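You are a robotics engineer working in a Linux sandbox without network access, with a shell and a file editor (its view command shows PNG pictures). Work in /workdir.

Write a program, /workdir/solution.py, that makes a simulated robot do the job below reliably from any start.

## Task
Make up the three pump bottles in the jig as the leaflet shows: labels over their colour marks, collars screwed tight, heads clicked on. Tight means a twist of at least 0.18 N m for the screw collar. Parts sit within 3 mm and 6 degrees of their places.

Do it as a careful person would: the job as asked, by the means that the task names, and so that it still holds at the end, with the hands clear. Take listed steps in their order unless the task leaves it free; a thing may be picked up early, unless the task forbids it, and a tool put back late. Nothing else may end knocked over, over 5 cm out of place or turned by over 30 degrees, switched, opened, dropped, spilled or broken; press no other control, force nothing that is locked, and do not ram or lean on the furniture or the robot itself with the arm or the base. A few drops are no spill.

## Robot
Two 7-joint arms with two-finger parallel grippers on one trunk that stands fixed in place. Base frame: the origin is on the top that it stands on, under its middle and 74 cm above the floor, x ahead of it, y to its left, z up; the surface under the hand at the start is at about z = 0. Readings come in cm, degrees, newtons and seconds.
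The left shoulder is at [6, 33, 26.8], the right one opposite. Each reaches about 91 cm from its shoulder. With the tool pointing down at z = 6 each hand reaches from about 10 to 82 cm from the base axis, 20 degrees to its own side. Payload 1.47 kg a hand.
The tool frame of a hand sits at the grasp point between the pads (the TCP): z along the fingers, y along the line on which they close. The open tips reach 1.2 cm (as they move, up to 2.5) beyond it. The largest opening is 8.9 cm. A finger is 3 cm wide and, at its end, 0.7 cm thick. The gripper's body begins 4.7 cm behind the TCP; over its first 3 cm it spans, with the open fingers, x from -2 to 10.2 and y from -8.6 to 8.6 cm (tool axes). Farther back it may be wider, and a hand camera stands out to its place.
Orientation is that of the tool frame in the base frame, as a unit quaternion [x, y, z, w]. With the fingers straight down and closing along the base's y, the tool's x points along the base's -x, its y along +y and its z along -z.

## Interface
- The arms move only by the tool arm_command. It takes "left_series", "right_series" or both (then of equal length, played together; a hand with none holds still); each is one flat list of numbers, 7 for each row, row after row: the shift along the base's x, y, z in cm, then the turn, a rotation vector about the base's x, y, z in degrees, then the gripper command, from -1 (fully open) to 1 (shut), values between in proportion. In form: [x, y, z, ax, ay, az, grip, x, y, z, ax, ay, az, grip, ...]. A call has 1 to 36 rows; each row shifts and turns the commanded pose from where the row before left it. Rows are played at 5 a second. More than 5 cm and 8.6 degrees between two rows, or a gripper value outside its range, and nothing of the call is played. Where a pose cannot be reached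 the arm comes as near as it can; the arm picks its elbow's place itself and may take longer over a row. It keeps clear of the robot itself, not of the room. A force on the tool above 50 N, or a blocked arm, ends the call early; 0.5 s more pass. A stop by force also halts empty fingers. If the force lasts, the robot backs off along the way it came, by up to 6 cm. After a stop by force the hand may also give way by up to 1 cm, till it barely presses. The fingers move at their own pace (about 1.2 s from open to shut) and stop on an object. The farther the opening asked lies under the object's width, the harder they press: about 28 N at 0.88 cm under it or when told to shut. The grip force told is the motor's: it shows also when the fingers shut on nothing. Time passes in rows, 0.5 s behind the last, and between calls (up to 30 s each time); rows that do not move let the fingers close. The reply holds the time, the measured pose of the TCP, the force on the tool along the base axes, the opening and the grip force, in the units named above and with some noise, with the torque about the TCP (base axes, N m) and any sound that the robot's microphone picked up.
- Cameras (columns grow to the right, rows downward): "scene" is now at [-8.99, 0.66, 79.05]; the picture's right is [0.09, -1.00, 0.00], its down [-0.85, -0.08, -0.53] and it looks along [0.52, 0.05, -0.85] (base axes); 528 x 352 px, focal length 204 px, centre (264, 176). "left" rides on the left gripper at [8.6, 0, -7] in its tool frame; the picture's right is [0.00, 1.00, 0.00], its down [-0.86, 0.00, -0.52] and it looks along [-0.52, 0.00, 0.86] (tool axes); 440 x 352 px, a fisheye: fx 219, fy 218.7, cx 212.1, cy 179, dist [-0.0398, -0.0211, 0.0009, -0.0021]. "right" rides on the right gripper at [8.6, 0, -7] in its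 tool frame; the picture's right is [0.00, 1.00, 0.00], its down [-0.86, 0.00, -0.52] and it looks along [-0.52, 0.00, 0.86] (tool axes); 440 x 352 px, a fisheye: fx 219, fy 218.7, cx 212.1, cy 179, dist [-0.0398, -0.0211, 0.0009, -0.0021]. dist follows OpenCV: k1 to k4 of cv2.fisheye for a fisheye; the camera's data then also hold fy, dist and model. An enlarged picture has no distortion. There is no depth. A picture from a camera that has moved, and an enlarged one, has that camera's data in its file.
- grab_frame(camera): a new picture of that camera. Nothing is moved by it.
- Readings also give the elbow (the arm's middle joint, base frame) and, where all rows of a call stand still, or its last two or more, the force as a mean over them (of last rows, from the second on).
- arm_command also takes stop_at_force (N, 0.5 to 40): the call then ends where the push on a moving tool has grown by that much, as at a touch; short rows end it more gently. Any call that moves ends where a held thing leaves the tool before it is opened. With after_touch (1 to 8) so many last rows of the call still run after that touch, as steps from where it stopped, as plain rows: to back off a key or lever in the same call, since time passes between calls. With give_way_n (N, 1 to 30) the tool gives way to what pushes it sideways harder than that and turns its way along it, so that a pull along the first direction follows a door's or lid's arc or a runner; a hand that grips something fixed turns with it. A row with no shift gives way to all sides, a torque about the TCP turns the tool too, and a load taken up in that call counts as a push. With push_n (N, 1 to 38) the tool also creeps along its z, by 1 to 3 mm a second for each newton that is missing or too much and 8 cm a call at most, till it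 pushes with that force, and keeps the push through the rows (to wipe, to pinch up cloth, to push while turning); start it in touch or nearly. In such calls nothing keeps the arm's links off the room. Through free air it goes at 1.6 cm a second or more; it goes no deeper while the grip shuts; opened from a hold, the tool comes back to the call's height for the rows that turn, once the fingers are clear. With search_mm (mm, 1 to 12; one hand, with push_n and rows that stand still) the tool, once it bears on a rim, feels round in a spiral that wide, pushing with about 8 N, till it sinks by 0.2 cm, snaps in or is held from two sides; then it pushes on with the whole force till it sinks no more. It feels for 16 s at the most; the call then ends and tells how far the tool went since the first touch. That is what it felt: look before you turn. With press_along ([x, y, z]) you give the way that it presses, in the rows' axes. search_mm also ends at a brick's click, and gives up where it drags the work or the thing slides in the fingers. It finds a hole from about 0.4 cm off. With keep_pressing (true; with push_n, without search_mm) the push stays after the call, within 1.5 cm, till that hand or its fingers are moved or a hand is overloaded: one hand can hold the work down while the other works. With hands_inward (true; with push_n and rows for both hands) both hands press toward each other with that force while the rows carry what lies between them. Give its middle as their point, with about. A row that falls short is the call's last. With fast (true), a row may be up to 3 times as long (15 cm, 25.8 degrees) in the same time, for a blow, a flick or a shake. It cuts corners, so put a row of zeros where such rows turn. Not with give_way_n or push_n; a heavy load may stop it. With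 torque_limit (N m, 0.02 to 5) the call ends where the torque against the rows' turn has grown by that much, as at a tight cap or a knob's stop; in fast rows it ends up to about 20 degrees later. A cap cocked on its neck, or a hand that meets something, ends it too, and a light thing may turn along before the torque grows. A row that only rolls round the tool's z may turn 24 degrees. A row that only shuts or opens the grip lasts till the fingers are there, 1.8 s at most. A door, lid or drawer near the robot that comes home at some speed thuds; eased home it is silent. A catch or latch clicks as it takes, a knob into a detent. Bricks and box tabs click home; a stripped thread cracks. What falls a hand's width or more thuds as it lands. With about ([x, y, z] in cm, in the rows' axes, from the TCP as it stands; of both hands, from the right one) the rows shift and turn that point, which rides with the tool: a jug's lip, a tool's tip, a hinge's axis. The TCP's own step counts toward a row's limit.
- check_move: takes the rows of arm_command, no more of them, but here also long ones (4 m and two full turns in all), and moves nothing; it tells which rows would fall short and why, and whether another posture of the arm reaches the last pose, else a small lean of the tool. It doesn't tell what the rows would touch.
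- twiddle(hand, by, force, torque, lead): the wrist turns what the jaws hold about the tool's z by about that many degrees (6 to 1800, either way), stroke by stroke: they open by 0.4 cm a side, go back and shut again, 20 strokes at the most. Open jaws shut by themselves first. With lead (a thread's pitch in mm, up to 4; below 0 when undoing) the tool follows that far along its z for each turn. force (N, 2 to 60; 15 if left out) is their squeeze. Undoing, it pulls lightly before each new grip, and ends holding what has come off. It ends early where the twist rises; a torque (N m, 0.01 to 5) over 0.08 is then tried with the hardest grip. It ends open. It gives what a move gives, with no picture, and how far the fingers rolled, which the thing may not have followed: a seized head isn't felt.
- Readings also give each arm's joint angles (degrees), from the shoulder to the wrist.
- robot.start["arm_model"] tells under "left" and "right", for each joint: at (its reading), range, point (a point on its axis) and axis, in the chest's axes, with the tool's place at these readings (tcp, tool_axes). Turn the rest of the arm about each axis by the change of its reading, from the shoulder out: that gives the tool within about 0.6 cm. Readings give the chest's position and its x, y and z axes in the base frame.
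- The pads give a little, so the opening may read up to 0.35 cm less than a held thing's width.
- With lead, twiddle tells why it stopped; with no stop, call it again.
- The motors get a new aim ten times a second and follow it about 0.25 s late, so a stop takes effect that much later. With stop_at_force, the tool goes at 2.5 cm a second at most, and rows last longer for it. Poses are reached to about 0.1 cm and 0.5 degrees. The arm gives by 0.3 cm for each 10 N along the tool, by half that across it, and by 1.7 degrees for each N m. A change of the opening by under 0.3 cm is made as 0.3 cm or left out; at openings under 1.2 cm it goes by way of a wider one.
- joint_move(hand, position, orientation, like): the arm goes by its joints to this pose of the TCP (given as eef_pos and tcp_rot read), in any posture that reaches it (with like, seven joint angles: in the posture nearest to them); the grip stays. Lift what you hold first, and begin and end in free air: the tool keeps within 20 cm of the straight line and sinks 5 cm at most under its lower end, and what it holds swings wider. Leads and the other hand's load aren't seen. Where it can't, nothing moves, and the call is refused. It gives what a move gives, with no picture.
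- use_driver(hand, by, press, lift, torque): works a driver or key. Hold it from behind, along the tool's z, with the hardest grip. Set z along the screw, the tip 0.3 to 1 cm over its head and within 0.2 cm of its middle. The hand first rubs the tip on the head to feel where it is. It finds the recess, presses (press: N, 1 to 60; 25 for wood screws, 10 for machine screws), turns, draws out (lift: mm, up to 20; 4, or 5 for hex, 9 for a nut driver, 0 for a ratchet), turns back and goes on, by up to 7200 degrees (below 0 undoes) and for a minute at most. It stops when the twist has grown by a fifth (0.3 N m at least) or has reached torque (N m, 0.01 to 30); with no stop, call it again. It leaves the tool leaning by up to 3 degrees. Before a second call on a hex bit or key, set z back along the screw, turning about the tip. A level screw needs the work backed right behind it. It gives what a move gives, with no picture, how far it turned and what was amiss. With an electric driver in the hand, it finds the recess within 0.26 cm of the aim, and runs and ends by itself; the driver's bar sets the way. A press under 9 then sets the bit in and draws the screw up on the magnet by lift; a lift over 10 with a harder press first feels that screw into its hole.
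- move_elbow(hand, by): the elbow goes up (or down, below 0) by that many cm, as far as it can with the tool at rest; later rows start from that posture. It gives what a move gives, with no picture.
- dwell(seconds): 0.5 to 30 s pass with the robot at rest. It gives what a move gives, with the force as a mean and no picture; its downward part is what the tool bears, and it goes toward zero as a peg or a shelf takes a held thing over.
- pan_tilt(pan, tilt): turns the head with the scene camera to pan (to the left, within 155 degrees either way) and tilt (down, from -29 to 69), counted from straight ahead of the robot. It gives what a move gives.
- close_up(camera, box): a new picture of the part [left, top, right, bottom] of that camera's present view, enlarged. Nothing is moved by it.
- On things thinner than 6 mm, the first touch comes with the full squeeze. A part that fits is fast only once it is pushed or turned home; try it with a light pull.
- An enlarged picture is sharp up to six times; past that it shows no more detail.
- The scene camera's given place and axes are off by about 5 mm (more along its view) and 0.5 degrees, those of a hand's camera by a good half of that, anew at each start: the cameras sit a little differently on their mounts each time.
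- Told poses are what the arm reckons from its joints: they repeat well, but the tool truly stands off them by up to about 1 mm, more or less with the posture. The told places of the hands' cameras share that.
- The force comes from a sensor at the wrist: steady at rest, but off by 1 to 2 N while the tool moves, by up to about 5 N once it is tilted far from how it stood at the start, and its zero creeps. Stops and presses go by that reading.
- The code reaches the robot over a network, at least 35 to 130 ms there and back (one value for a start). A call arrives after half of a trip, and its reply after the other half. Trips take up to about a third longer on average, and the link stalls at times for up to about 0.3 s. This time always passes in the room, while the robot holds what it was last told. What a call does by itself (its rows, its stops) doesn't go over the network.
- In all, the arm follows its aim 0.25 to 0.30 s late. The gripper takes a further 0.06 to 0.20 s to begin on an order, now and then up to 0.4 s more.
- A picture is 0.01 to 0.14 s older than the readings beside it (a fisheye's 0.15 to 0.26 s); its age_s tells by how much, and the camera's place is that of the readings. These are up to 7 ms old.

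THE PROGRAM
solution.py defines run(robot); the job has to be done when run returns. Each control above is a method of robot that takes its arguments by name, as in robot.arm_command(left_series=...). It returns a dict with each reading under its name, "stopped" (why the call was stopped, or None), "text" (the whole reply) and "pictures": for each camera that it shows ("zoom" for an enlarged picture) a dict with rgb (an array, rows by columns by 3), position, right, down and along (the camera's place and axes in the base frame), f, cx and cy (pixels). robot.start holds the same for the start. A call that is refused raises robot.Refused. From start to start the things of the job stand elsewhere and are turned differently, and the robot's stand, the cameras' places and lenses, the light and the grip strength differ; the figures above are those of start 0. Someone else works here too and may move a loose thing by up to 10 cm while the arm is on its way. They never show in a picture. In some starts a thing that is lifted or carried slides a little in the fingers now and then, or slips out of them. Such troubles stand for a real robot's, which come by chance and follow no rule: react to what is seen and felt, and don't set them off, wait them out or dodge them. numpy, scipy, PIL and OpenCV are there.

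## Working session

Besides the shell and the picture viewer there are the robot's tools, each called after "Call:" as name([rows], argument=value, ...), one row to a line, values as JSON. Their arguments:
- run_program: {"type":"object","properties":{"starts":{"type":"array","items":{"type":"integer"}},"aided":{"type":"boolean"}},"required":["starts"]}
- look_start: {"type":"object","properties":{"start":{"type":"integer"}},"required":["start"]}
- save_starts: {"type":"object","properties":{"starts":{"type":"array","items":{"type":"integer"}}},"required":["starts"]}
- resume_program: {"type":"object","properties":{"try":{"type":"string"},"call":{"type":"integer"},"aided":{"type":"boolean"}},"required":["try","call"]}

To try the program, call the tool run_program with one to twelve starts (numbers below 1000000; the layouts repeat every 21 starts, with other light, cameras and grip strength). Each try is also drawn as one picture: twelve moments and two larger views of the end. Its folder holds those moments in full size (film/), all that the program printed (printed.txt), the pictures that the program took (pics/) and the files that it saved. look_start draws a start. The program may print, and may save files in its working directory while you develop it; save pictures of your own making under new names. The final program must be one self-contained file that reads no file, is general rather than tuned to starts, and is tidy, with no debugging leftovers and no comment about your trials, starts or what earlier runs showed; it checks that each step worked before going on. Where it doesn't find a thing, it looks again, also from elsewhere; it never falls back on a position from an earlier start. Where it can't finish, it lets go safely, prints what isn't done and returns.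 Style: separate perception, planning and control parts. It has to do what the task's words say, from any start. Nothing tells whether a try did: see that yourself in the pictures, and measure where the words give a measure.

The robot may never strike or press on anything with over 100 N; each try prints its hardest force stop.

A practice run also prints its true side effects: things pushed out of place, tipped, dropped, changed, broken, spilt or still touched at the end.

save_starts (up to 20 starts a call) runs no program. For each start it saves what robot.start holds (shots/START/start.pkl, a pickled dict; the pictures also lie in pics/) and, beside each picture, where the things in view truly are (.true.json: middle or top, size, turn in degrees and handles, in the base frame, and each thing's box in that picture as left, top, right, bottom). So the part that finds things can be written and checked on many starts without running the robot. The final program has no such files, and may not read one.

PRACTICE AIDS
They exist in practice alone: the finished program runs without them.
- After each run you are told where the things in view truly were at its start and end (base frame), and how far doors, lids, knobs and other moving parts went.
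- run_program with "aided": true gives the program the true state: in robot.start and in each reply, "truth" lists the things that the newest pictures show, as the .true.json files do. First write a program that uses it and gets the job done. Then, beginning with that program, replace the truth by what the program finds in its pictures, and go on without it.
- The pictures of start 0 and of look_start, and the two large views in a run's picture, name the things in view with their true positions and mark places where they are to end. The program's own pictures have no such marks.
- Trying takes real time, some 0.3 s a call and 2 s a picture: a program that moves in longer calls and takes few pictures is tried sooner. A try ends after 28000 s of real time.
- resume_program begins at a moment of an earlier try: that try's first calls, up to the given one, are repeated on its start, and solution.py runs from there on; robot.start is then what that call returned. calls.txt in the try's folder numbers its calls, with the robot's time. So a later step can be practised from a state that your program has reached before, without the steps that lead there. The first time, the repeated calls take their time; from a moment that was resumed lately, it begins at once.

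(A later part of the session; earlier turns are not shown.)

```bash
cd /workdir && cat src/k_kin.py src/l_plan.py
```

```text
# ---------------------------------------------------------------------------------------------
# Planning: where the arms can go without touching anything.
# ---------------------------------------------------------------------------------------------

class Kinematics:
    """An arm's joints. Link frames coincide with the base axes when all joints read zero."""

    def __init__(self, model, chest):
        self.limits = np.radians(model["range"])
        self.points = np.array(model["point"]) + chest
        self._set_axes(unit(model["axis"]))
        self.rest = pose(np.array(model["tool_axes"]).T, np.array(model["tcp"]) + chest)
        frames = self.frames(-np.radians([model["at"]]))[0]
        self.points = np.array([apply(frames[i], self.points[i]) for i in range(7)])
        self._set_axes(np.array([frames[i, :3, :3] @ self.axes[i] for i in range(7)]))
        self.rest = frames[7] @ self.rest
        self.shoulder = self.points[0]
        self.side = math.copysign(1, self.shoulder[1] - chest[1])
        rows = [(link, beads(np.multiply(a, (1, self.side, 1)), np.multiply(b, (1, self.side, 1)), radius))
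                for link, a, b, radius in LINKS]
        self.link_of = np.concatenate([np.full(len(spheres), link) for link, spheres in rows])
        self.links = np.vstack([spheres for _, spheres in rows])
        self.links[:, :2] += self.shoulder[:2]

    def _set_axes(self, joint_axes):
        self.axes = joint_axes
        self.skew = np.array([np.cross(np.eye(3), a) for a in joint_axes])
        self.skew2 = self.skew @ self.skew

    def frames(self, Q):
        """Poses of the fixed foot and the seven links, for each row of joint angles."""
        steps = np.zeros((len(Q), 7, 4, 4))
        R = np.eye(3) + np.sin(Q)[..., None, None] * self.skew + (1 - np.cos(Q))[..., None, None] * self.skew2
        steps[..., :3, :3] = R
        steps[..., :3, 3] = self.points - (R @ self.points[..., None])[..., 0]
        steps[..., 3, 3] = 1
        frames = np.empty((len(Q), 8, 4, 4))
        frames[:, 0] = np.eye(4)
        for i in range(7):
            frames[:, i + 1] = frames[:, i] @ steps[:, i]
        return frames

    def tool(self, Q):
        return self.frames(Q)[:, 7] @ self.rest

    def spheres(self, Q, hand):
        """Spheres round the links and then those of `hand`, for each row of joint angles."""
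        frames = self.frames(Q)
        F = frames[:, self.link_of]
        links = np.empty((len(Q), len(self.links), 4))
        links[..., :3] = (F[..., :3, :3] @ self.links[:, :3, None])[..., 0] + F[..., :3, 3]
        links[..., 3] = self.links[:, 3]
        return np.concatenate([links, carried(frames[:, 7] @ self.rest, hand)], axis=1)

    def _motions(self, Q):
        """The tool's pose, and how each joint shifts and turns it."""
        frames = self.frames(Q)
        tool = frames[:, 7] @ self.rest
        A = (frames[:, :7, :3, :3] @ self.axes[..., None])[..., 0]
        P = (frames[:, :7, :3, :3] @ self.points[..., None])[..., 0] + frames[:, :7, :3, 3]
        return tool, np.concatenate([np.cross(A, tool[:, None, :3, 3] - P) / 30, A], axis=2)

    def swivel(self, Q):
        """The joint motion that swings the elbow and leaves the tool at rest."""
        return np.linalg.svd(self._motions(Q)[1])[0][..., 6]

    def _step(self, Q, goals, damping):
        tool, J = self._motions(Q)
        error = np.concatenate([(goals[..., :3, 3] - tool[:, :3, 3]) / 30,
                                rot_log(goals[..., :3, :3] @ tool[:, :3, :3].transpose(0, 2, 1))], axis=1)
        weights = np.linalg.solve(J.transpose(0, 2, 1) @ J + damping * np.eye(6), error[..., None])
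        return (J @ weights)[..., 0], np.linalg.norm(error, axis=1)

    def solve(self, goals, seeds, rounds=40):
        """Joint angles near each seed that reach its goal, and which of them do."""
        Q = np.array(seeds, float)
        for _ in range(rounds):
            step, error = self._step(Q, goals, 2e-3)
            step *= np.minimum(1, 0.5 / (np.abs(step).max(axis=1, keepdims=True) + 1e-9))
            Q += step
            Q[:, 6] = (Q[:, 6] + np.pi) % (2 * np.pi) - np.pi
            Q = np.clip(Q, self.limits[:, 0], self.limits[:, 1])
        return Q, self._step(Q, goals, 2e-3)[1] < 1e-3

    def follow(self, Q, paths):
        """The joint angles that the controller passes through along each path of close poses."""
        Q = np.array(Q, float)
        trace, good = [], np.ones(len(Q), bool)
        for k in range(paths.shape[1]):
            before = Q
            for _ in range(3):
                step, error = self._step(Q, paths[:, k], 1e-5)
                Q = Q + np.clip(step, -0.5, 0.5)
            good &= (error < 3e-3) & (np.abs(Q - before).max(axis=1) < 0.45)
            trace.append(Q)
        return np.stack(trace, axis=1), good

    def slack(self, Q):
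        """Degrees left to the nearest joint limit."""
        return np.degrees(np.minimum(Q - self.limits[:, 0], self.limits[:, 1] - Q).min(axis=-1))


class Space:
    """Distances from spheres to a set of things, up to FAR."""

    FAR = 5.0

    def __init__(self, things, doubt=0.0):
        self.solids, self.doubt = [], doubt
        for thing in things:
            for piece in thing.pieces:
                R = thing.T[:3, :3]
                self.solids.append((apply(thing.T, piece.centre), R, np.abs(R) @ piece.half, piece))

    def clearance(self, spheres):
        """The least gap of each set of spheres along the last but one axis; negative on overlap."""
        flat = spheres.reshape(-1, 4)
        x, y, z, radius = np.ascontiguousarray(flat.T)
        radius = radius + self.doubt
        reach = radius + self.FAR
        gaps = np.full(len(flat), self.FAR)
        for centre, R, extent, piece in self.solids:
            near = np.flatnonzero(np.abs(z - centre[2]) < extent[2] + reach)
            near = near[np.abs(y[near] - centre[1]) < extent[1] + reach[near]]
            near = near[np.abs(x[near] - centre[0]) < extent[0] + reach[near]]
            if len(near):
                q = np.abs((flat[near, :3] - centre) @ R) - piece.half
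                across = self._box(q[:, 0] + piece.corner, q[:, 1] + piece.corner) - piece.corner
                gaps[near] = np.minimum(gaps[near], self._box(across, q[:, 2]) - radius[near])
        return gaps.reshape(spheres.shape[:-1]).min(axis=-1)

    @staticmethod
    def _box(a, b):
        return np.hypot(np.maximum(a, 0), np.maximum(b, 0)) + np.minimum(np.maximum(a, b), 0)


def sphere_gaps(sets, others):
    """The least gap between each set of spheres and one other set."""
    flat = sets.reshape(-1, 4)
    gaps = (cdist(flat[:, :3], others[:, :3]) - others[:, 3]).min(axis=1) - flat[:, 3]
    return gaps.reshape(sets.shape[:-1]).min(axis=-1)


def lowest(spheres):
    return (spheres[..., 2] - spheres[..., 3]).min(axis=-1)


def straight(poses, steps):
    """The given poses with evenly spaced ones in between."""
    return np.array([poses[0]] + [between(A, B, (k + 1) / steps) for A, B in zip(poses, poses[1:]) for k in range(steps)])


class Station:
    """A posture from which an arm's tool can follow some poses in straight lines."""

    def __init__(self, arm, poses, trace, cost):
        self.arm, self.poses, self.trace, self.cost = arm, poses, trace, cost
        self.choice = None


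class Planner:
    """Finds postures and routes for one arm at a time."""

    HAND_BULK = np.array([(0, 0, -15, 4.5), (0, 0, -9, 5.5), (9, 0, -8.3, 2.2), (0, 4.5, -4, 4.0), (0, -4.5, -4, 4.0)])

    def __init__(self, world, arms):
        self.world, self.arms = world, arms
        self.random = np.random.default_rng(0)
        self.unreached = {arm: np.full((1, 7), np.inf) for arm in arms}

    def other(self, arm):
        return next(a for a in self.arms if a is not arm)

    def space(self, without=()):
        return Space([t for t in self.world.obstacles() if t not in without and t.name not in without],
                     self.world.doubt)

    def link_gaps(self, arm, Q, space):
        """The least gaps between the arm's links and the room or its own body, and to the other arm's foot."""
        kin, other = arm.kin, self.other(arm).kin
        spheres = kin.spheres(Q, self.HAND_BULK)
        link = np.append(kin.link_of, np.full(len(self.HAND_BULK), 7))
        gaps = space.clearance(spheres[:, (link > 1) & (link < 7)])
        for outer, inner in ((link >= 5, link <= 2), (link == 7, (link == 3) | (link == 4))):
            a, b = spheres[:, outer, None], spheres[:, None, inner]
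            own = np.linalg.norm(a[..., :3] - b[..., :3], axis=-1) - a[..., 3] - b[..., 3]
            gaps = np.minimum(gaps, own.min(axis=(1, 2)) + 0.5)
        return gaps, sphere_gaps(spheres[:, link > 1], other.links[other.link_of < 2])

    def seeds(self, arm, goals):
        kin = arm.kin
        wrists = goals[:, :3, 3] - 22 * goals[:, :3, 2] - kin.shoulder
        heading = np.degrees(np.arctan2(wrists[:, 1], wrists[:, 0])) * kin.axes[0, 2]
        shapes = np.array([(-swivel, -15, swivel, 110, roll, 75, 0) for swivel in (0, -35, 35) for roll in (0, -90, 90)]
                          + [(-swivel, 25, -swivel, 70, 0, 80, 0) for swivel in (-40, 40)]
                          + [(0, -15, 0, 110, 0, -20, 0)], float)
        seeds = np.repeat(shapes[None], len(goals), axis=0)
        seeds[..., 0] += heading[:, None]
        return np.concatenate([np.radians(seeds), np.broadcast_to(arm.joints, (len(goals), 1, 7))], axis=1)

    def stations(self, arm, courses, space):
        """For each list of tool poses the best station, or None. The hand itself is not checked."""
        steps = 3 + int(max([gap(A, B)[1] for A, B in zip(courses[0], courses[0][1:])], default=0) / 20)
        paths = np.array([straight(poses, steps) for poses in courses])
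        seeds = self.seeds(arm, paths[:, 0])
        owner, Q = np.repeat(np.arange(len(paths)), seeds.shape[1]), seeds.reshape(-1, 7)
        found = [None] * len(paths)
        for _ in range(2):
            cramped = {}
            for k, trace, cost, room in sorted(self._traces(arm, paths, owner, Q, space), key=lambda t: t[2]):
                if room > 1.2 and (found[k] is None or cost < found[k].cost):
                    found[k] = Station(arm, courses[k], trace, cost)
                cramped.setdefault(k, trace[0] if room < 3 else None)
            cramped = {k: q for k, q in cramped.items() if q is not None}
            if not cramped:
                break
            Q, swings = np.array(list(cramped.values())), np.array([-1.3, -0.85, -0.4, 0.4, 0.85, 1.3])
            Q = (Q[:, None] + swings[:, None] * arm.kin.swivel(Q)[:, None]).reshape(-1, 7)
            owner = np.repeat(list(cramped), len(swings))
        return found

    def _traces(self, arm, paths, owner, seeds, space):
        """For each seed that leads along its path: the path's number, the joint angles, a cost and the least gap."""
        kin = arm.kin
        Q, good = kin.solve(paths[owner, 0], seeds)
        good &= (kin.slack(Q) > 6) & (cdist(Q, self.unreached[arm], "chebyshev").min(axis=1) > 0.3)
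        if not good.any():
            return []
        owner = owner[good]
        traces, good = kin.follow(Q[good], paths[owner])
        slack = kin.slack(traces).min(axis=1)
        good &= slack > 6
        if not good.any():
            return []
        owner, traces, slack = owner[good], traces[good], slack[good]
        gaps, to_other = (g.reshape(len(traces), -1).min(axis=1) for g in self.link_gaps(arm, traces.reshape(-1, 7), space))
        gaps, J = np.minimum(gaps, to_other - 2), np.degrees(traces)
        costs = (np.maximum(0, 30 - slack) / 20 + np.maximum(0, 4 - gaps) / 2 + np.clip(14 - to_other, 0, 6) / 2
                 + np.maximum(0, 45 - J[..., 3].min(axis=1)) / 25 + np.maximum(0, -50 - J[:, 0, 1]) / 15
                 + np.maximum(0, 25 - np.abs(J[..., 5]).min(axis=1)) / 20
                 + 0.3 * (J[:, 0, 2] / 70) ** 2 + 0.3 * (J[:, 0, 4] / 100) ** 2
                 + np.ptp(J[..., :6], axis=1).max(axis=1) / 100
                 + np.abs(J[:, 0] - np.degrees(arm.joints)).sum(axis=1) / 800)
        return zip(owner, traces, costs, gaps)

    def best_station(self, arms, courses, costs, space, batch=24):
        """The cheapest station of any of the arms for any of the courses (its `choice`), or None."""
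        order, best = np.argsort(costs, kind="stable"), None
        for first in range(0, len(order), batch):
            chosen = order[first:first + batch]
            if best and costs[chosen[0]] + 0.4 > best.cost:
                break
            for arm in arms:
                for k, station in zip(chosen, self.stations(arm, [courses[k] for k in chosen], space)):
                    if station:
                        station.cost, station.choice = station.cost + costs[k], k
                        best = station if not best or station.cost < best.cost else best
        return best

    def viewpoint(self, arms, target, distance, azimuth_cost=None, slants=(27, 42), beyond=None):
        """A station from which a hand's camera has a clear view of a point.

        azimuth_cost rates the direction in which the camera stands off from the point.
        """
        sight = np.array([-LENS[0], 0.0, math.sqrt(distance ** 2 - LENS[0] ** 2)])
        poses, costs = [], []
        for azimuth, slant, roll in itertools.product(range(0, 360, 20), slants, (0, -40, 40, -90, 90, 180)):
            out = level(azimuth) * math.sin(math.radians(slant)) + UP * math.cos(math.radians(slant))
            R = turn(out, roll) @ axes(-out, UP) @ axes(sight, (0, 0, -1)).T
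            poses.append(pose(R, target + distance * out - R @ LENS))
            costs.append(angle(R[:, 2], -UP) / 50 + (azimuth_cost(azimuth) if azimuth_cost else 0))
        poses, costs = np.array(poses), np.array(costs)
        space = self.space()
        lenses = poses[:, :3, :3] @ LENS + poses[:, :3, 3]
        rays = target + unit(lenses - target)[:, None] * np.linspace(1.5, distance, 16)[:, None]
        rays = np.concatenate([rays, np.full((*rays.shape[:2], 1), -self.world.doubt)], axis=2)
        hidden = self.space([beyond, "unseen"]).clearance(rays)
        hands = carried(poses, hand_spheres(WIDEST))
        costs += 3.0 * (hidden < 0.1) + np.maximum(0, 1 - hidden) + np.maximum(0, PART_CEILING - lowest(hands)) / 4
        free = space.clearance(hands) > 2.0
        return self.best_station(arms, poses[free, None], costs[free], space)

    def rest(self, arm, busy=None):
        """A station near the arm's own shoulder, away from the spheres `busy` of the other arm."""
        kin, space = arm.kin, self.space()
        courses, costs = [], []
        spots = ((26, 6), (26, 18), (34, 6), (34, 18), (34, 30))
        for heading, (radius, height) in itertools.product((20, 0, 45, 80, 120, -25), spots):
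            out = level(heading * kin.side)
            courses.append([pose(axes(-UP + out * height / 30, out), kin.shoulder + radius * out + height * UP)])
            costs.append(abs(heading - 20) / 100 + radius / 30 + height / 40)
        load, best = arm.load(), None
        for station, cost in zip(self.stations(arm, courses, space), costs):
            if station:
                moving = kin.spheres(station.trace[:1], load)[:, np.count_nonzero(kin.link_of < 2):]
                apart = 20.0 if busy is None else min(sphere_gaps(moving, busy)[0], 20.0)
                station.cost += cost + (20 - apart) ** 2 / 60
                if apart > 3 and space.clearance(moving)[0] > 3 and (not best or station.cost < best.cost):
                    best = station
        return best

    def rule_out(self, station):
        """Keeps postures like that of a station from being chosen again."""
        self.unreached[station.arm] = np.vstack([self.unreached[station.arm], station.trace[0]])

    def route(self, arm, goal, stride):
        """Joint angles to pass through on a free way to `goal`, if possible above all loose parts; or None.

        They lie at most `stride` degrees apart.
        """
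        way = self._way(arm, goal, PART_CEILING) or self._way(arm, goal, 0.0)
        return way and [q for a, b in zip(way, way[1:]) for q in self._split(arm.kin, a, b, stride)]

    def _way(self, arm, goal, floor):
        kin, other, start = arm.kin, self.other(arm), arm.joints
        space, load = self.space(), arm.load()
        standing = other.kin.spheres(other.joints[None], other.load())[0]

        def clearance(Q):
            hand = carried(kin.tool(Q), load)
            body = kin.spheres(Q, self.HAND_BULK)[:, np.count_nonzero(kin.link_of < 2):]
            gaps = [space.clearance(hand), self.link_gaps(arm, Q, space)[0], sphere_gaps(body, standing) - 2]
            return np.column_stack([np.min(gaps, axis=0), lowest(hand) - floor + 2.5])

        ends = np.array([start, goal])
        end_gaps, end_tools = clearance(ends) - 0.15, kin.tool(ends)

        def free(Q):
            away = cdist(kin.tool(Q)[:, :3, 3], end_tools[:, :3, 3])
            return (clearance(Q) > np.minimum(2.5, (end_gaps + 0.2 * away[..., None]).min(axis=1))).all(axis=1)

        def passable(a, b):
            count = int(np.degrees(np.abs(b - a) @ (1.2, 1.2, 1, 1, 0.6, 0.6, 0.3)) / 4) + 3
            return free(np.linspace(a, b, count)).all()

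        direct = np.linspace(start, goal, 5)
        detours = [shifted(T, lift * UP + back * unit((kin.shoulder - T[:3, 3]) * (1, 1, 0)))
                   for lift, back in ((6, 0), (14, 0), (8, 12)) for T in kin.tool(direct)]
        extra, good = kin.solve(np.array(detours), np.tile(direct, (3, 1)))
        extra, nodes, known = extra[good], ends, {}
        for spread in (0.15, 0.3, 0.5, 0.8, 0.3, None):
            extra = extra[kin.slack(extra) > 8]
            nodes = np.vstack([nodes, extra[free(extra)][:25]]) if len(extra) else nodes
            way = self._search(nodes, known, passable)
            if way or spread is None:
                return way and list(nodes[way])
            extra = self.random.normal(self.random.choice(np.vstack([direct, direct, nodes[:17]]), 80), spread)

    @staticmethod
    def _search(nodes, known, passable, budget=120):
        """The shortest way from node 0 to node 1, checking links only as they are needed."""
        lengths = cdist(*[nodes * (1.2, 1.2, 1, 1, 0.6, 0.6, 0.4)] * 2) + 0.3
        for _ in range(budget):
            for (a, b), good in known.items():
                if not good:
                    lengths[a, b] = lengths[b, a] = 0
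            before = dijkstra(lengths, indices=1, return_predecessors=True)[1]
            way = [0]
            while way[-1] > 1 or len(way) == 1:
                way.append(before[way[-1]])
            if way[-1] < 0:
                return None
            for link in zip(way, way[1:]):
                if link not in known:
                    known[link] = passable(*nodes[list(link)])
                if not known[link]:
                    break
            else:
                return way
        return None

    def _split(self, kin, a, b, stride):
        """Cuts a joint-space line into stretches that are short and straight enough for joint_move."""
        tools = kin.tool(np.linspace(a, b, 9))
        tips = tools[:, :3, 3]
        bend = np.linalg.norm(tips - np.linspace(tips[0], tips[-1], 9), axis=1).max()
        distance, degrees = np.sum([gap(A, B) for A, B in zip(tools, tools[1:])], axis=0)
        short = max(3 * distance, degrees, *np.degrees(np.abs(b - a))) < stride
        if short and bend < 12 and tips[:, 2].min() > min(tips[0, 2], tips[-1, 2]) - 2.5:
            return [b]
        return self._split(kin, a, (a + b) / 2, stride) + self._split(kin, (a + b) / 2, b, stride)
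```

```bash
cd /workdir && cat src/l_reach.py dev.py drop.py cs.py
```

```text
RELEASE = 0.9
LEAST_GAP, BRUSHING = 0.14, -0.3

# A way to deal with a part: the goals to take it to, the steepest pitch of the hold, a cost for
# what is left to do afterwards, and the least gap between the fingers and what lies round the part.
Choice = collections.namedtuple("Choice", "goals steepest left least_gap", defaults=(180, 0, LEAST_GAP))


class Hold:
    """A way to hold a part: the tool's pose in the part's frame, and the openings on it and before."""

    def __init__(self, tool, width, opening, cost):
        self.tool, self.width, self.opening, self.cost = tool, width, opening, cost

    def moved(self, tool):
        return Hold(tool, self.width, self.opening, self.cost)


class Goal:
    """A pose in which a part is let go, `fall` above its rest: in a pocket's stack, in a hole or on the ground."""

    def __init__(self, rest, fall, cost, pocket=None, propped=False):
        self.rest, self.fall, self.cost, self.pocket = rest, fall, cost, pocket
        self.propped = propped or pocket is not None
        self.T = shifted(rest, fall * UP)

    def moved(self, shift):
        return Goal(shifted(self.rest, shift), self.fall, self.cost, self.pocket, self.propped)


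@functools.cache
def hand_room(width, opening):
    """Spheres round the room that a hand needs to close from one opening to another."""
    spheres = hand_spheres(opening)
    spheres[:, 3] += 0.4 * (spheres[:, 2] < -2.5)
    closed = hand_spheres(width)
    return np.vstack([spheres, closed[closed[:, 2] > finger_reach(width) - 1]])


@functools.cache
def ways_to_hold(kind, grip):
    """Tool poses in a part's frame that bring the pads onto a grip: poses, pitches, costs and groups.

    Pitch 0 is from the part's top; the poses of one group differ only by small shifts.
    """
    (low, high), reach = grip.heights, finger_reach(grip.width)
    line = np.outer(np.linspace(low, high, 25), UP)
    rolls = np.array([grip.frame @ pose(turn(UP, roll)) for roll in grip.rolls])
    centres = (high - 1.5, (low + high) / 2, low + 1.5) if high - low > 3 else ((low + high) / 2,)
    pitches = (0, 180, *(sign * pitch for pitch in (7, 14, 25, 35, 45, 55, 65, 77, 90, 103, 125, 135, 145, 155, 166, 173) for sign in (1, -1)))
    shifts = list(itertools.product((0.1, 0.3, 0.55, 0.8, 1.1, 1.4), (0, -0.5, 0.5, -0.8, 0.8, -1.05, 1.05, -1.3, 1.3)))
    rows = []
    for group, (pitch, centre) in enumerate(itertools.product(pitches, centres)):
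        R = turn((0, 1, 0), 180 + pitch)
        for bite, side in shifts:
            T = pose(R, centre * UP + R @ (side, 0, bite - reach))
            x, _, z = apply(inverse(T), line).T
            inset = np.minimum(np.minimum(1.55 - np.abs(x), reach - z), z - reach + 4)
            firmness = np.clip(inset / 0.5, 0, 1).mean() * (high - low) / min(high - low, 2.5)
            if firmness > 0.3 and inset.max() > 0.4:
                cost = grip.cost + 3 * (1 - min(firmness, 1)) + 4 * max(0.6 - firmness, 0) + 0.2 * abs(side) + 0.1 * (high - centre) * (len(centres) > 1)
                rows += [(roll @ T, pitch, cost, group * len(rolls) + k) for k, roll in enumerate(rolls)]
    return tuple(map(np.array, zip(*rows)))


def raised(T, spheres, least):
    """A pose lifted till the spheres that ride with it are above all loose parts."""
    return shifted(T, max(least, PART_CEILING + 1 - lowest(carried(T, spheres))) * UP)


def drawn_back(T, distance):
    return shifted(T, -distance * T[:3, 2])


class Handling:
    """Chooses how a part is grasped and where it is put."""

    GROUND = ("table", "board")
    GOOD_ENOUGH = 6.0

    def __init__(self, planner):
        self.planner, self.world = planner, planner.world
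        self.failed_grasps, self.detours = [], 0

    def seats(self, part, pockets):
        """The goals that mount a part over one of the pockets."""
        kind, goals = part.kind, []
        yaws = (0,) if kind is BOTTLE else range(-180, 180, 15)
        for pocket, yaw, fall in itertools.product(pockets, yaws, (0, 1) if kind is COLLAR else (0,)):
            T = self.world.seat(kind, pocket) @ pose(turn(UP, yaw), kind.perch * UP)
            goals.append(Goal(T, fall, 1 + abs(yaw) / 200 if kind is HEAD and yaw else 3 * fall, pocket))
        return sorted(goals, key=lambda goal: goal.cost)

    def free_spots(self, part, R, falls=(0,)):
        """The goals that lay a part, turned by R and any yaw, on roomy level ground near the jig."""
        world, around = self.world, np.array([level(a) for a in range(0, 360, 45)])
        places = world.grounded(apply(world.bench, grid((-26, 14), (-36, 52), 0, 2.0).reshape(-1, 3)))
        radius = np.linalg.norm((part.kind.points - part.kind.middle) @ R[:2].T, axis=1).max() + 1
        even = np.ptp(world.grounded(places[:, None] + radius * around)[..., 2], axis=1) < 0.1
        places = places[even & (places[:, 2] < BOARD_TOP + 1) & world.on_table(places, 8)]
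        probes = np.column_stack([places + UP, np.full(len(places), radius + 1.5)])[:, None]
        room = self.planner.space([part, *self.GROUND]).clearance(probes)
        tall = Space([thing for thing in world.fixtures() if thing.name in ("post", "walls", "leaflet")])
        headroom = tall.clearance(np.column_stack([places + 20 * UP, np.full(len(places), 18.0)])[:, None])
        elbow_room = cdist(places[:, :2], [arm.kin.shoulder[:2] for arm in self.planner.arms]).min(axis=1)
        costs = (np.linalg.norm(places - world.bench[:3, 3], axis=1) / 30 - room / 2.5
                 + np.maximum(0, 3 - headroom) / 4 + np.maximum(0, 27 - elbow_room) / 4)
        costs[room <= 0] = np.inf
        goals = []
        for _ in range(6):
            best = np.argmin(costs)
            if np.isfinite(costs[best]):
                goals += [Goal(part.kind.laid(turn(UP, yaw) @ R, places[best]), fall, costs[best] + 2 + 3 * fall)
                          for yaw in range(0, 360, 30) for fall in falls]
            costs[np.linalg.norm(places - places[best], axis=1) < 7] = np.inf
        return sorted(goals, key=lambda goal: goal.cost)

    def refuges(self, part, R):
        """The goals that lay down a part that is held turned by R, as near to a way of resting as can be."""
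        rest, goals = part.kind.levelled(R), []
        for share in (0, 0.35, 0.6, 1):
            spots = self.free_spots(part, between(pose(rest), pose(R), share)[:3, :3], (0, 0.8))
            goals += [Goal(goal.rest, goal.fall, goal.cost + 6 * share) for goal in spots]
        return sorted(goals, key=lambda goal: goal.cost)

    def rack_spots(self, part):
        """The goals that stand a part, as it is, on the rack, where a level hand can get at it."""
        R, goals = part.kind.levelled(part.T[:3, :3]), []
        for place, yaw in itertools.product(RACK_SHELVES, range(-60, 61, 30)):
            turned = turn(UP, bearing(self.world.bench[:3, 0]) + yaw - bearing(R[:, 0])) @ R
            goals.append(Goal(part.kind.laid(turned, apply(self.world.bench, (*place, RACK_TOP))), 0, abs(yaw) / 60))
        return sorted(goals, key=lambda goal: goal.cost)

    def _support(self, kind, goal):
        """The things right under a goal."""
        if goal.pocket is None:
            height = apply(goal.T, kind.points)[:, 2].min() - goal.fall
            return [Thing("ground", [block((-30, 30), (-30, 30), (height - 9, height))], pose(None, goal.T[:3, 3] * (1, 1, 0)))]
        stack = [part for part in self.world.parts if part.pocket == goal.pocket and part.kind is not kind]
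        return stack + [thing for thing in self.world.fixtures() if thing.name == "jig"] * (kind is BOTTLE)

    def holds(self, part, choice):
        """The holds that leave the hand room at the part and over the goals, the best first."""
        kind, planner, best = part.kind, self.planner, {}
        highest = max(choice.goals, key=lambda goal: goal.fall)
        own, support = Space([Thing(kind.name, kind.pieces, pose())]), Space(self._support(kind, highest))
        on_rack = part.middle[2] > RACK_TOP
        under, flattest = ((*self.GROUND, "rack"), 0.25) if on_rack else (self.GROUND, -0.22)
        ground = Space([thing for thing in self.world.fixtures() if thing.name in under])
        others = planner.space([part, *under])
        for grip, spare in itertools.product(kind.grips, (1.8, 0.9) if choice.least_gap > 0 else (0.9, 0.6)):
            tools, pitches, costs, groups = ways_to_hold(kind, grip)
            at_part, at_goal = part.T @ tools, highest.T @ tools
            keep = np.flatnonzero((np.abs(pitches) <= choice.steepest) & (at_part[:, 2, 2] < flattest)
                                  & (np.abs(at_part[:, 2, 1]) < 0.62) & (at_goal[:, 2, 2] < 0.6))
            room, letting_go = (hand_room(grip.width, grip.width + more) for more in (spare, RELEASE))
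            for space, poses, spheres, least in ((ground, at_part, room, choice.least_gap),
                                                 (support, at_goal, letting_go, 0.1),
                                                 (own, tools, hand_spheres(grip.width + 0.5), 0.2),
                                                 (others, at_part, room, choice.least_gap)):
                keep = keep[space.clearance(carried(poses[keep], spheres)) > least] if len(keep) else keep
            if not len(keep):
                continue
            to_ground, to_others = (space.clearance(carried(at_part[keep], room)) for space in (ground, others))
            total = (costs[keep] + 0.6 * (spare < 1) + np.abs(pitches[keep]) / 60 + 2.5 * np.abs(at_part[keep, 2, 1])
                     + np.degrees(np.arccos(-at_part[keep, 2, 2].clip(-1, 1))) / 50
                     + 2 * np.maximum(0, 1 - to_others) + 3 * np.maximum(0, 0.35 - to_ground)
                     + 15 * (np.maximum(0, LEAST_GAP - to_others) + np.maximum(0, LEAST_GAP - to_ground))
                     + 3 * np.maximum(0, 0.5 - support.clearance(carried(at_goal[keep], letting_go))))
            for T in self.failed_grasps:
                total += 1.5 * (np.linalg.norm((at_part[keep] - T)[:, :3] * (3, 3, 3, 1), axis=(1, 2)) < 1.8)
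            for k, cost in zip(keep, total):
                if (grip, groups[k]) not in best or cost < best[grip, groups[k]].cost:
                    best[grip, groups[k]] = Hold(tools[k], grip.width, grip.width + spare, cost)
        return sorted(best.values(), key=lambda hold: hold.cost)

    @staticmethod
    def _clear_of(part, hold):
        """How far the tool has to draw back to have its finger tips clear of the part."""
        return min(finger_reach(hold.width) - apply(inverse(hold.tool), part.kind.points)[:, 2].min() + 1.2, 7.0)

    def pick_course(self, part, hold):
        """Tool poses above the part, just before it, on it, and with it lifted."""
        hand, grasp = hand_room(hold.width, hold.opening), part.T @ hold.tool
        ready = drawn_back(grasp, self._clear_of(part, hold))
        load = np.vstack([hand, carried(inverse(hold.tool), part.kind.spheres)])
        return [raised(ready, hand, 1), ready, grasp, raised(grasp, load, 4)]

    def put_course(self, part, hold, goal):
        """Tool poses above the goal, on it, clear of the part, and lifted away."""
        hand, release = hand_room(hold.width, hold.width + RELEASE), goal.T @ hold.tool
        clear = drawn_back(release, self._clear_of(part, hold))
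        load = np.vstack([hand, carried(inverse(hold.tool), part.kind.spheres)])
        return [raised(release, load, 4 if goal.pocket is None else part.kind.hover), release, clear, raised(clear, hand, 2)]

    @staticmethod
    def _gaps(courses, spheres, space):
        """The least gap of the spheres along each course."""
        courses = np.array(courses)
        halfway = courses[:, 1:].copy()
        halfway[..., :3, 3] = (courses[:, 1:, :3, 3] + courses[:, :-1, :3, 3]) / 2
        return space.clearance(carried(np.concatenate([courses, halfway], axis=1), spheres)).min(axis=1)

    def put_station(self, arm, part, hold, goals):
        """The best station to put a held part at one of the goals, and that goal; or None."""
        planner, hand = self.planner, hand_room(hold.width, hold.width + RELEASE)
        space = planner.space([part])
        courses = np.array([self.put_course(part, hold, goal) for goal in goals])
        free = np.flatnonzero(self._gaps(courses, hand, space) > 0.08)
        if not len(free):
            return None
        bulk = hand[hand[:, 2] < -2.5]
        costs = np.array([goals[k].cost for k in free]) + np.maximum(0, 1.5 - self._gaps(courses[free], bulk, space))
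        station = planner.best_station([arm], courses[free], costs, space)
        return station and (station, goals[free[station.choice]])

    def pick_station(self, part, choice):
        """The best station to grasp a part such that it can be put at one of a choice's goals, and the hold; or None."""
        planner, space, goals = self.planner, self.planner.space([part]), choice.goals
        holds, best, tries = self.holds(part, choice) if goals else [], None, 0
        for first in range(0, min(len(holds), 240), 24):
            batch = [(hold, self.pick_course(part, hold)) for hold in holds[first:first + 24]]
            batch = [(hold, course) for hold, course in batch
                     if self._gaps([course], hand_room(hold.width, hold.opening), space)[0] > choice.least_gap]
            options = [(hold, station) for arm in planner.arms if batch
                       for (hold, _), station in zip(batch, planner.stations(arm, [c for _, c in batch], space)) if station]
            for hold, station in sorted(options, key=lambda option: option[0].cost + option[1].cost):
                station.cost += hold.cost
                tries += 1 + 5 * bool(best)
                if tries > 60 or best and station.cost + goals[0].cost + 0.5 > best[0].cost:
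                    break
                put = self.put_station(station.arm, part, hold, goals)
                if put and (not best or station.cost + put[0].cost < best[0].cost):
                    station.cost += put[0].cost
                    best = (station, hold)
            if best or tries > 60:
                break
        return best

    def choices(self, part, pockets):
        """Ways to deal with a part, from the plainest way to mount it to a mere move into the open."""
        kind, seats = part.kind, self.seats(part, pockets)
        if part.tilt < (20 if kind is BOTTLE else 120):
            yield Choice(seats, 0)
            yield Choice(seats, 35)
        if kind is not INSERT and 10 < part.tilt < 120:
            yield Choice(self.free_spots(part, np.eye(3)), 90)
        if kind is not BOTTLE:
            yield Choice(seats, 110)
        if part.tilt > 120:
            if kind is not BOTTLE and part.middle[2] < RACK_TOP:
                yield Choice(self.rack_spots(part))
            for R, _ in kind.rests:
                if abs(R[2, 2]) < 0.5:
                    yield Choice(self.free_spots(part, R, (0, 0.4, 0.8)), left=4)
        spots = [goal for goal in self.free_spots(part, kind.levelled(part.T[:3, :3]))
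                 if not self.detours or self.planner.random.random() < 0.3]
        yield Choice(spots, left=6)
        yield Choice(spots, left=12, least_gap=0.0)
        yield Choice(spots, left=30, least_gap=BRUSHING)

    def plan(self, part, pockets):
        """The station and hold to grasp a part by, and the goals to take it to; or None."""
        best, least, detour = None, math.inf, False
        for choice in self.choices(part, pockets):
            left = choice.left * (1 + self.detours)
            found = self.pick_station(part, choice) if least > self.GOOD_ENOUGH + left else None
            if found and found[0].cost + left < least:
                best, least, detour = (*found, choice.goals), found[0].cost + left, left > 0
        self.detours = self.detours + 1 if detour else 0
        return best

    def overhead_station(self, part, height, yaws, rolls, opening):
        """The best station to work straight down on a mounted part, with the tool rolled to and fro."""
        courses = []
        for yaw in yaws:
            T = pose(axes(-UP, level(yaw)), np.append(part.T[:2, 3], height))
            turned = [pose(turn(UP, roll) @ T[:3, :3], T[:3, 3]) for roll in rolls]
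            courses.append([shifted(T, 7 * UP), T, *turned, shifted([T, *turned][-1], 7 * UP)])
        space = self.planner.space([p for p in self.world.parts if p.pocket == part.pocket])
        hand = hand_room(opening, opening)
        gaps = np.array([space.clearance(carried(straight(course, 3), hand)).min() for course in courses])
        free = np.flatnonzero(gaps > LEAST_GAP)
        return self.planner.best_station(self.planner.arms, [courses[k] for k in free], np.maximum(0, 2 - gaps[free]), space)


import pickle as _pickle, time as _time, traceback as _tb
np.set_printoptions(precision=2, suppress=True, linewidth=170)
def _pack(r):
    r = dict(r)
    if r.get('pictures'):
        r['pictures'] = {k: dict(p, rgb=cv2.imencode('.png', np.ascontiguousarray(p['rgb']))[1].tobytes()) for k, p in r['pictures'].items()}
    return r
class Recorder:
    n = 0; t = 0
    def __init__(s, robot):
        s.robot = robot; s.start = robot.start; s.Refused = robot.Refused
        s.write(('start', {}, _pack(robot.start)))
    def write(s, e):
        with open('log.pkl', 'ab') as f: _pickle.dump(e, f)
    def note(s, *a): s.write(('note', a, None))
    def __getattr__(s, name):
        def f(**kw):
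            Recorder.n += 1
            try: r = getattr(s.robot, name)(**kw)
            except s.Refused as e:
                s.write((name, kw, str(e))); print('   REFUSED', name, e); raise
            Recorder.t = r.get('time', Recorder.t)
            if r.get('heard') or r.get('stopped') and 'as was asked' not in r['stopped']: print('   ##', name, r.get('stopped'), r.get('heard'))
            if name == 'twiddle': print('   twiddle', [k for k in r['text'].split('\n') if k.startswith(('fingers', 'strokes'))], r[kw['hand'] + '_eef_pos'])
            s.write((name, kw, _pack(r))); return r
        return f
_print = print
def print(*a):
    with open('log.txt', 'a') as f: _print(Recorder.n, round(Recorder.t), *a, file=f)
def _freeze(x):
    if isinstance(x, View): return ('@view', x.call, x.camera.correction.copy(), x.camera.white)
    if isinstance(x, Part): return ('@part', x.kind.name, x.colour, x.T.copy(), x.pocket, x.fast, id(x), x.propped, x.lodged)
    if isinstance(x, Thing): return ('@thing', x.name, x.T.copy())
    if isinstance(x, World): return ('@world', x.bench, x.leaflet, x.marks, _freeze(x.parts))
    if isinstance(x, (list, tuple)): return [_freeze(v) for v in x]
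    if isinstance(x, dict): return {k: _freeze(v) for k, v in x.items()}
    return x.copy() if isinstance(x, np.ndarray) else x
_depth = [0]
def _spy(name):
    f = globals()[name]
    def g(*a, **k):
        if not _depth[0]:
            with open('cases.pkl', 'ab') as o: _pickle.dump((name, Recorder.n, _freeze(a), _freeze(k)), o)
        _depth[0] += 1
        try: return f(*a, **k)
        finally: _depth[0] -= 1
    globals()[name] = g
for _n in ('fit_in_hand', 'refit', 'measure', 'candidates', 'turn_to_label', 'hunt'): _spy(_n)
_init = View.__init__
def _init2(s, *a): _init(s, *a); s.call = Recorder.n
View.__init__ = _init2
_run = run
def run(robot):
    t0 = _time.time()
    try: _run(Recorder(robot))
    except Exception: print(_tb.format_exc()); _print('CRASH')
    print('end real %.0f cpu %.0f' % (_time.time() - t0, _time.process_time()))

_drop = dict(rng=None, last=None, n=0)
_travel = Arm.travel
def _travel2(s, route):
    if _drop['rng'] is None: _drop['rng'] = np.random.default_rng(int(abs(s.link.robot.start['left_eef_pos'][0] * 1e4 + s.link.robot.start['right_eef_pos'][1] * 100)))
    rng = _drop['rng']
    if s.held is not None and s.held is not _drop['last']:
        _drop['last'] = s.held
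        if rng.random() < {'bottle': .25, 'insert': .4, 'collar': .3, 'head': .3}[s.held.kind.name] and _drop['n'] < 6:
            _drop['n'] += 1
            u = max(0, rng.uniform(-.3, .95)) * len(route); k = int(u); qs = [s.joints, *route]
            if u > 0.05: _travel(s, [*route[:k], qs[k] + (u - k) * (qs[k + 1] - qs[k])])
            o = s.opening; s.set_opening(s.hold.width + 1.2); s.set_opening(o)
            print('DROP', s.held.name, s.held_pose[:3, 3])
            raise Setback('test drop %d' % _drop['n'])
    return _travel(s, route)
Arm.travel = _travel2
# recorded perception cases
from lib import *
KIND={k.name:k for k in STACK}
class Run:
    def __init__(s,run):
        s.run=run; s.log=[e for e in readlog(run) if e[0]!='note']; s.st=unpack(s.log[0][2]); s.link=Link(Stub(s.st)); s.arms=[Arm(s.link,h) for h in('left','right')]; s.cams=Cameras(s.link,s.arms); s.cache={}
        s.raw=[]
        with open(f'/workdir/runs/{run}/cases.pkl','rb') as f:
            while True:
                try: s.raw.append(pickle.load(f))
                except EOFError: break
    def at(s,n):
        k=n
        while not isinstance(s.log[k][2],dict) or 'time' not in s.log[k][2]: k-=1
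        s.link.readings.update(s.log[k][2])
    def view(s,n):
        if n not in s.cache:
            if len(s.cache)>60: s.cache.clear()
            s.at(n); name,kw,r=s.log[n]; p=list(unpack(r)['pictures'].values())[0]; v=s.cams._view(kw['camera'],p); v.call=n; v.truth=r.get('truth'); v.zoom=name=='close_up'
            if kw['camera']!='scene': a=s.cams.arms[kw['camera']]; v.tool=a.tool; v.width=a.width
            s.cache[n]=v
        return s.cache[n]
    def thaw(s,x,m):
        if isinstance(x,tuple):
            if x[0]=='@view': v=s.view(x[1]); v.camera.correction,v.camera.white=x[2],x[3]; return v
            if x[0]=='@part':
                if x[6] not in m: p=m[x[6]]=Part(KIND[x[1]],x[3].copy(),x[2]); p.pocket,p.fast=x[4],x[5]; p.propped=x[7] if len(x)>7 else (p.pocket is not None or p.kind is INSERT and p.tilt<20); p.lodged=len(x)>8 and x[8]
                return m[x[6]]
            if x[0]=='@thing': return Thing(x[1],KIND[x[1]].pieces,x[2])
            if x[0]=='@world': w=World(x[1],x[2]); w.marks=x[3]; w.parts=s.thaw(x[4],m); w.doubt=0; w.surveyed=True; return w
        if isinstance(x,list): return [s.thaw(v,m) for v in x]
        if isinstance(x,dict): return {k:s.thaw(v,m) for k,v in x.items()}
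        return x
    def cases(s,name,lo=0,hi=1e9):
        for n,c,a,k in s.raw:
            if n==name and lo<=c<=hi: m={}; yield c,s.thaw(a,m),s.thaw(k,m)
def truth_near(v,name,X):
    key={'bottle':'refill','head':'pump head'}.get(name,name); c=[t for t in v.truth or [] if key in t['name']]
    return min(c,key=lambda t:math.dist(t['centre'],X)) if c else None
def centre_of(kind,T): return apply(T,kind.middle+((1.05,0,0) if kind is HEAD else 0))
def draw(v,fit=None,gain=1.4,mask=None,text=None):
    im=np.clip(bgr(v)*gain,0,255).astype(np.uint8)
    if mask is not None: im[cv2.morphologyEx(mask,cv2.MORPH_GRADIENT,np.ones((2,2),np.uint8))>0]=(255,255,0)
    for e in fit.edges if fit else []:
        if e.view is v:
            for p,t,s in zip(v.project(apply(fit.T,e.points)),e.targets,e.strength):
                cv2.circle(im,tuple(np.rint(t).astype(int)),1,(0,int(255*s),int(255*(1-s))),-1); cv2.circle(im,tuple(np.rint(p).astype(int)),1,(255,0,255),-1)
    if text: cv2.putText(im,text,(4,16),0,.5,(0,255,255),1)
    return im
def state(run,call):
    """planner state at a call of a run"""
    R=Run(run); w=None; held=None
    for n,c,a,k in R.raw:
        if c<=call and n in('refit','measure','candidates'): w=(c,a)
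        if c<=call and n=='fit_in_hand': held=(c,a)
    a=R.thaw(w[1],{}); world=a[0]; h=R.thaw(held[1],{}) if held else None
    R.at(call); pl=Planner(world,R.arms)
    if h and call-held[0]<12:
        part,T,v,tool,wd=h; arm=R.cams.arms[v.camera.name]
        if abs(arm.width-wd)<.4:
            arm.held,arm.hold=part,Hold(inverse(T)@tool,wd,wd+1.8,0)
            world.parts=[p for p in world.parts if not(p.name==part.name and np.allclose(p.T,part.T))]
    return R,world,pl,Handling(pl)
```

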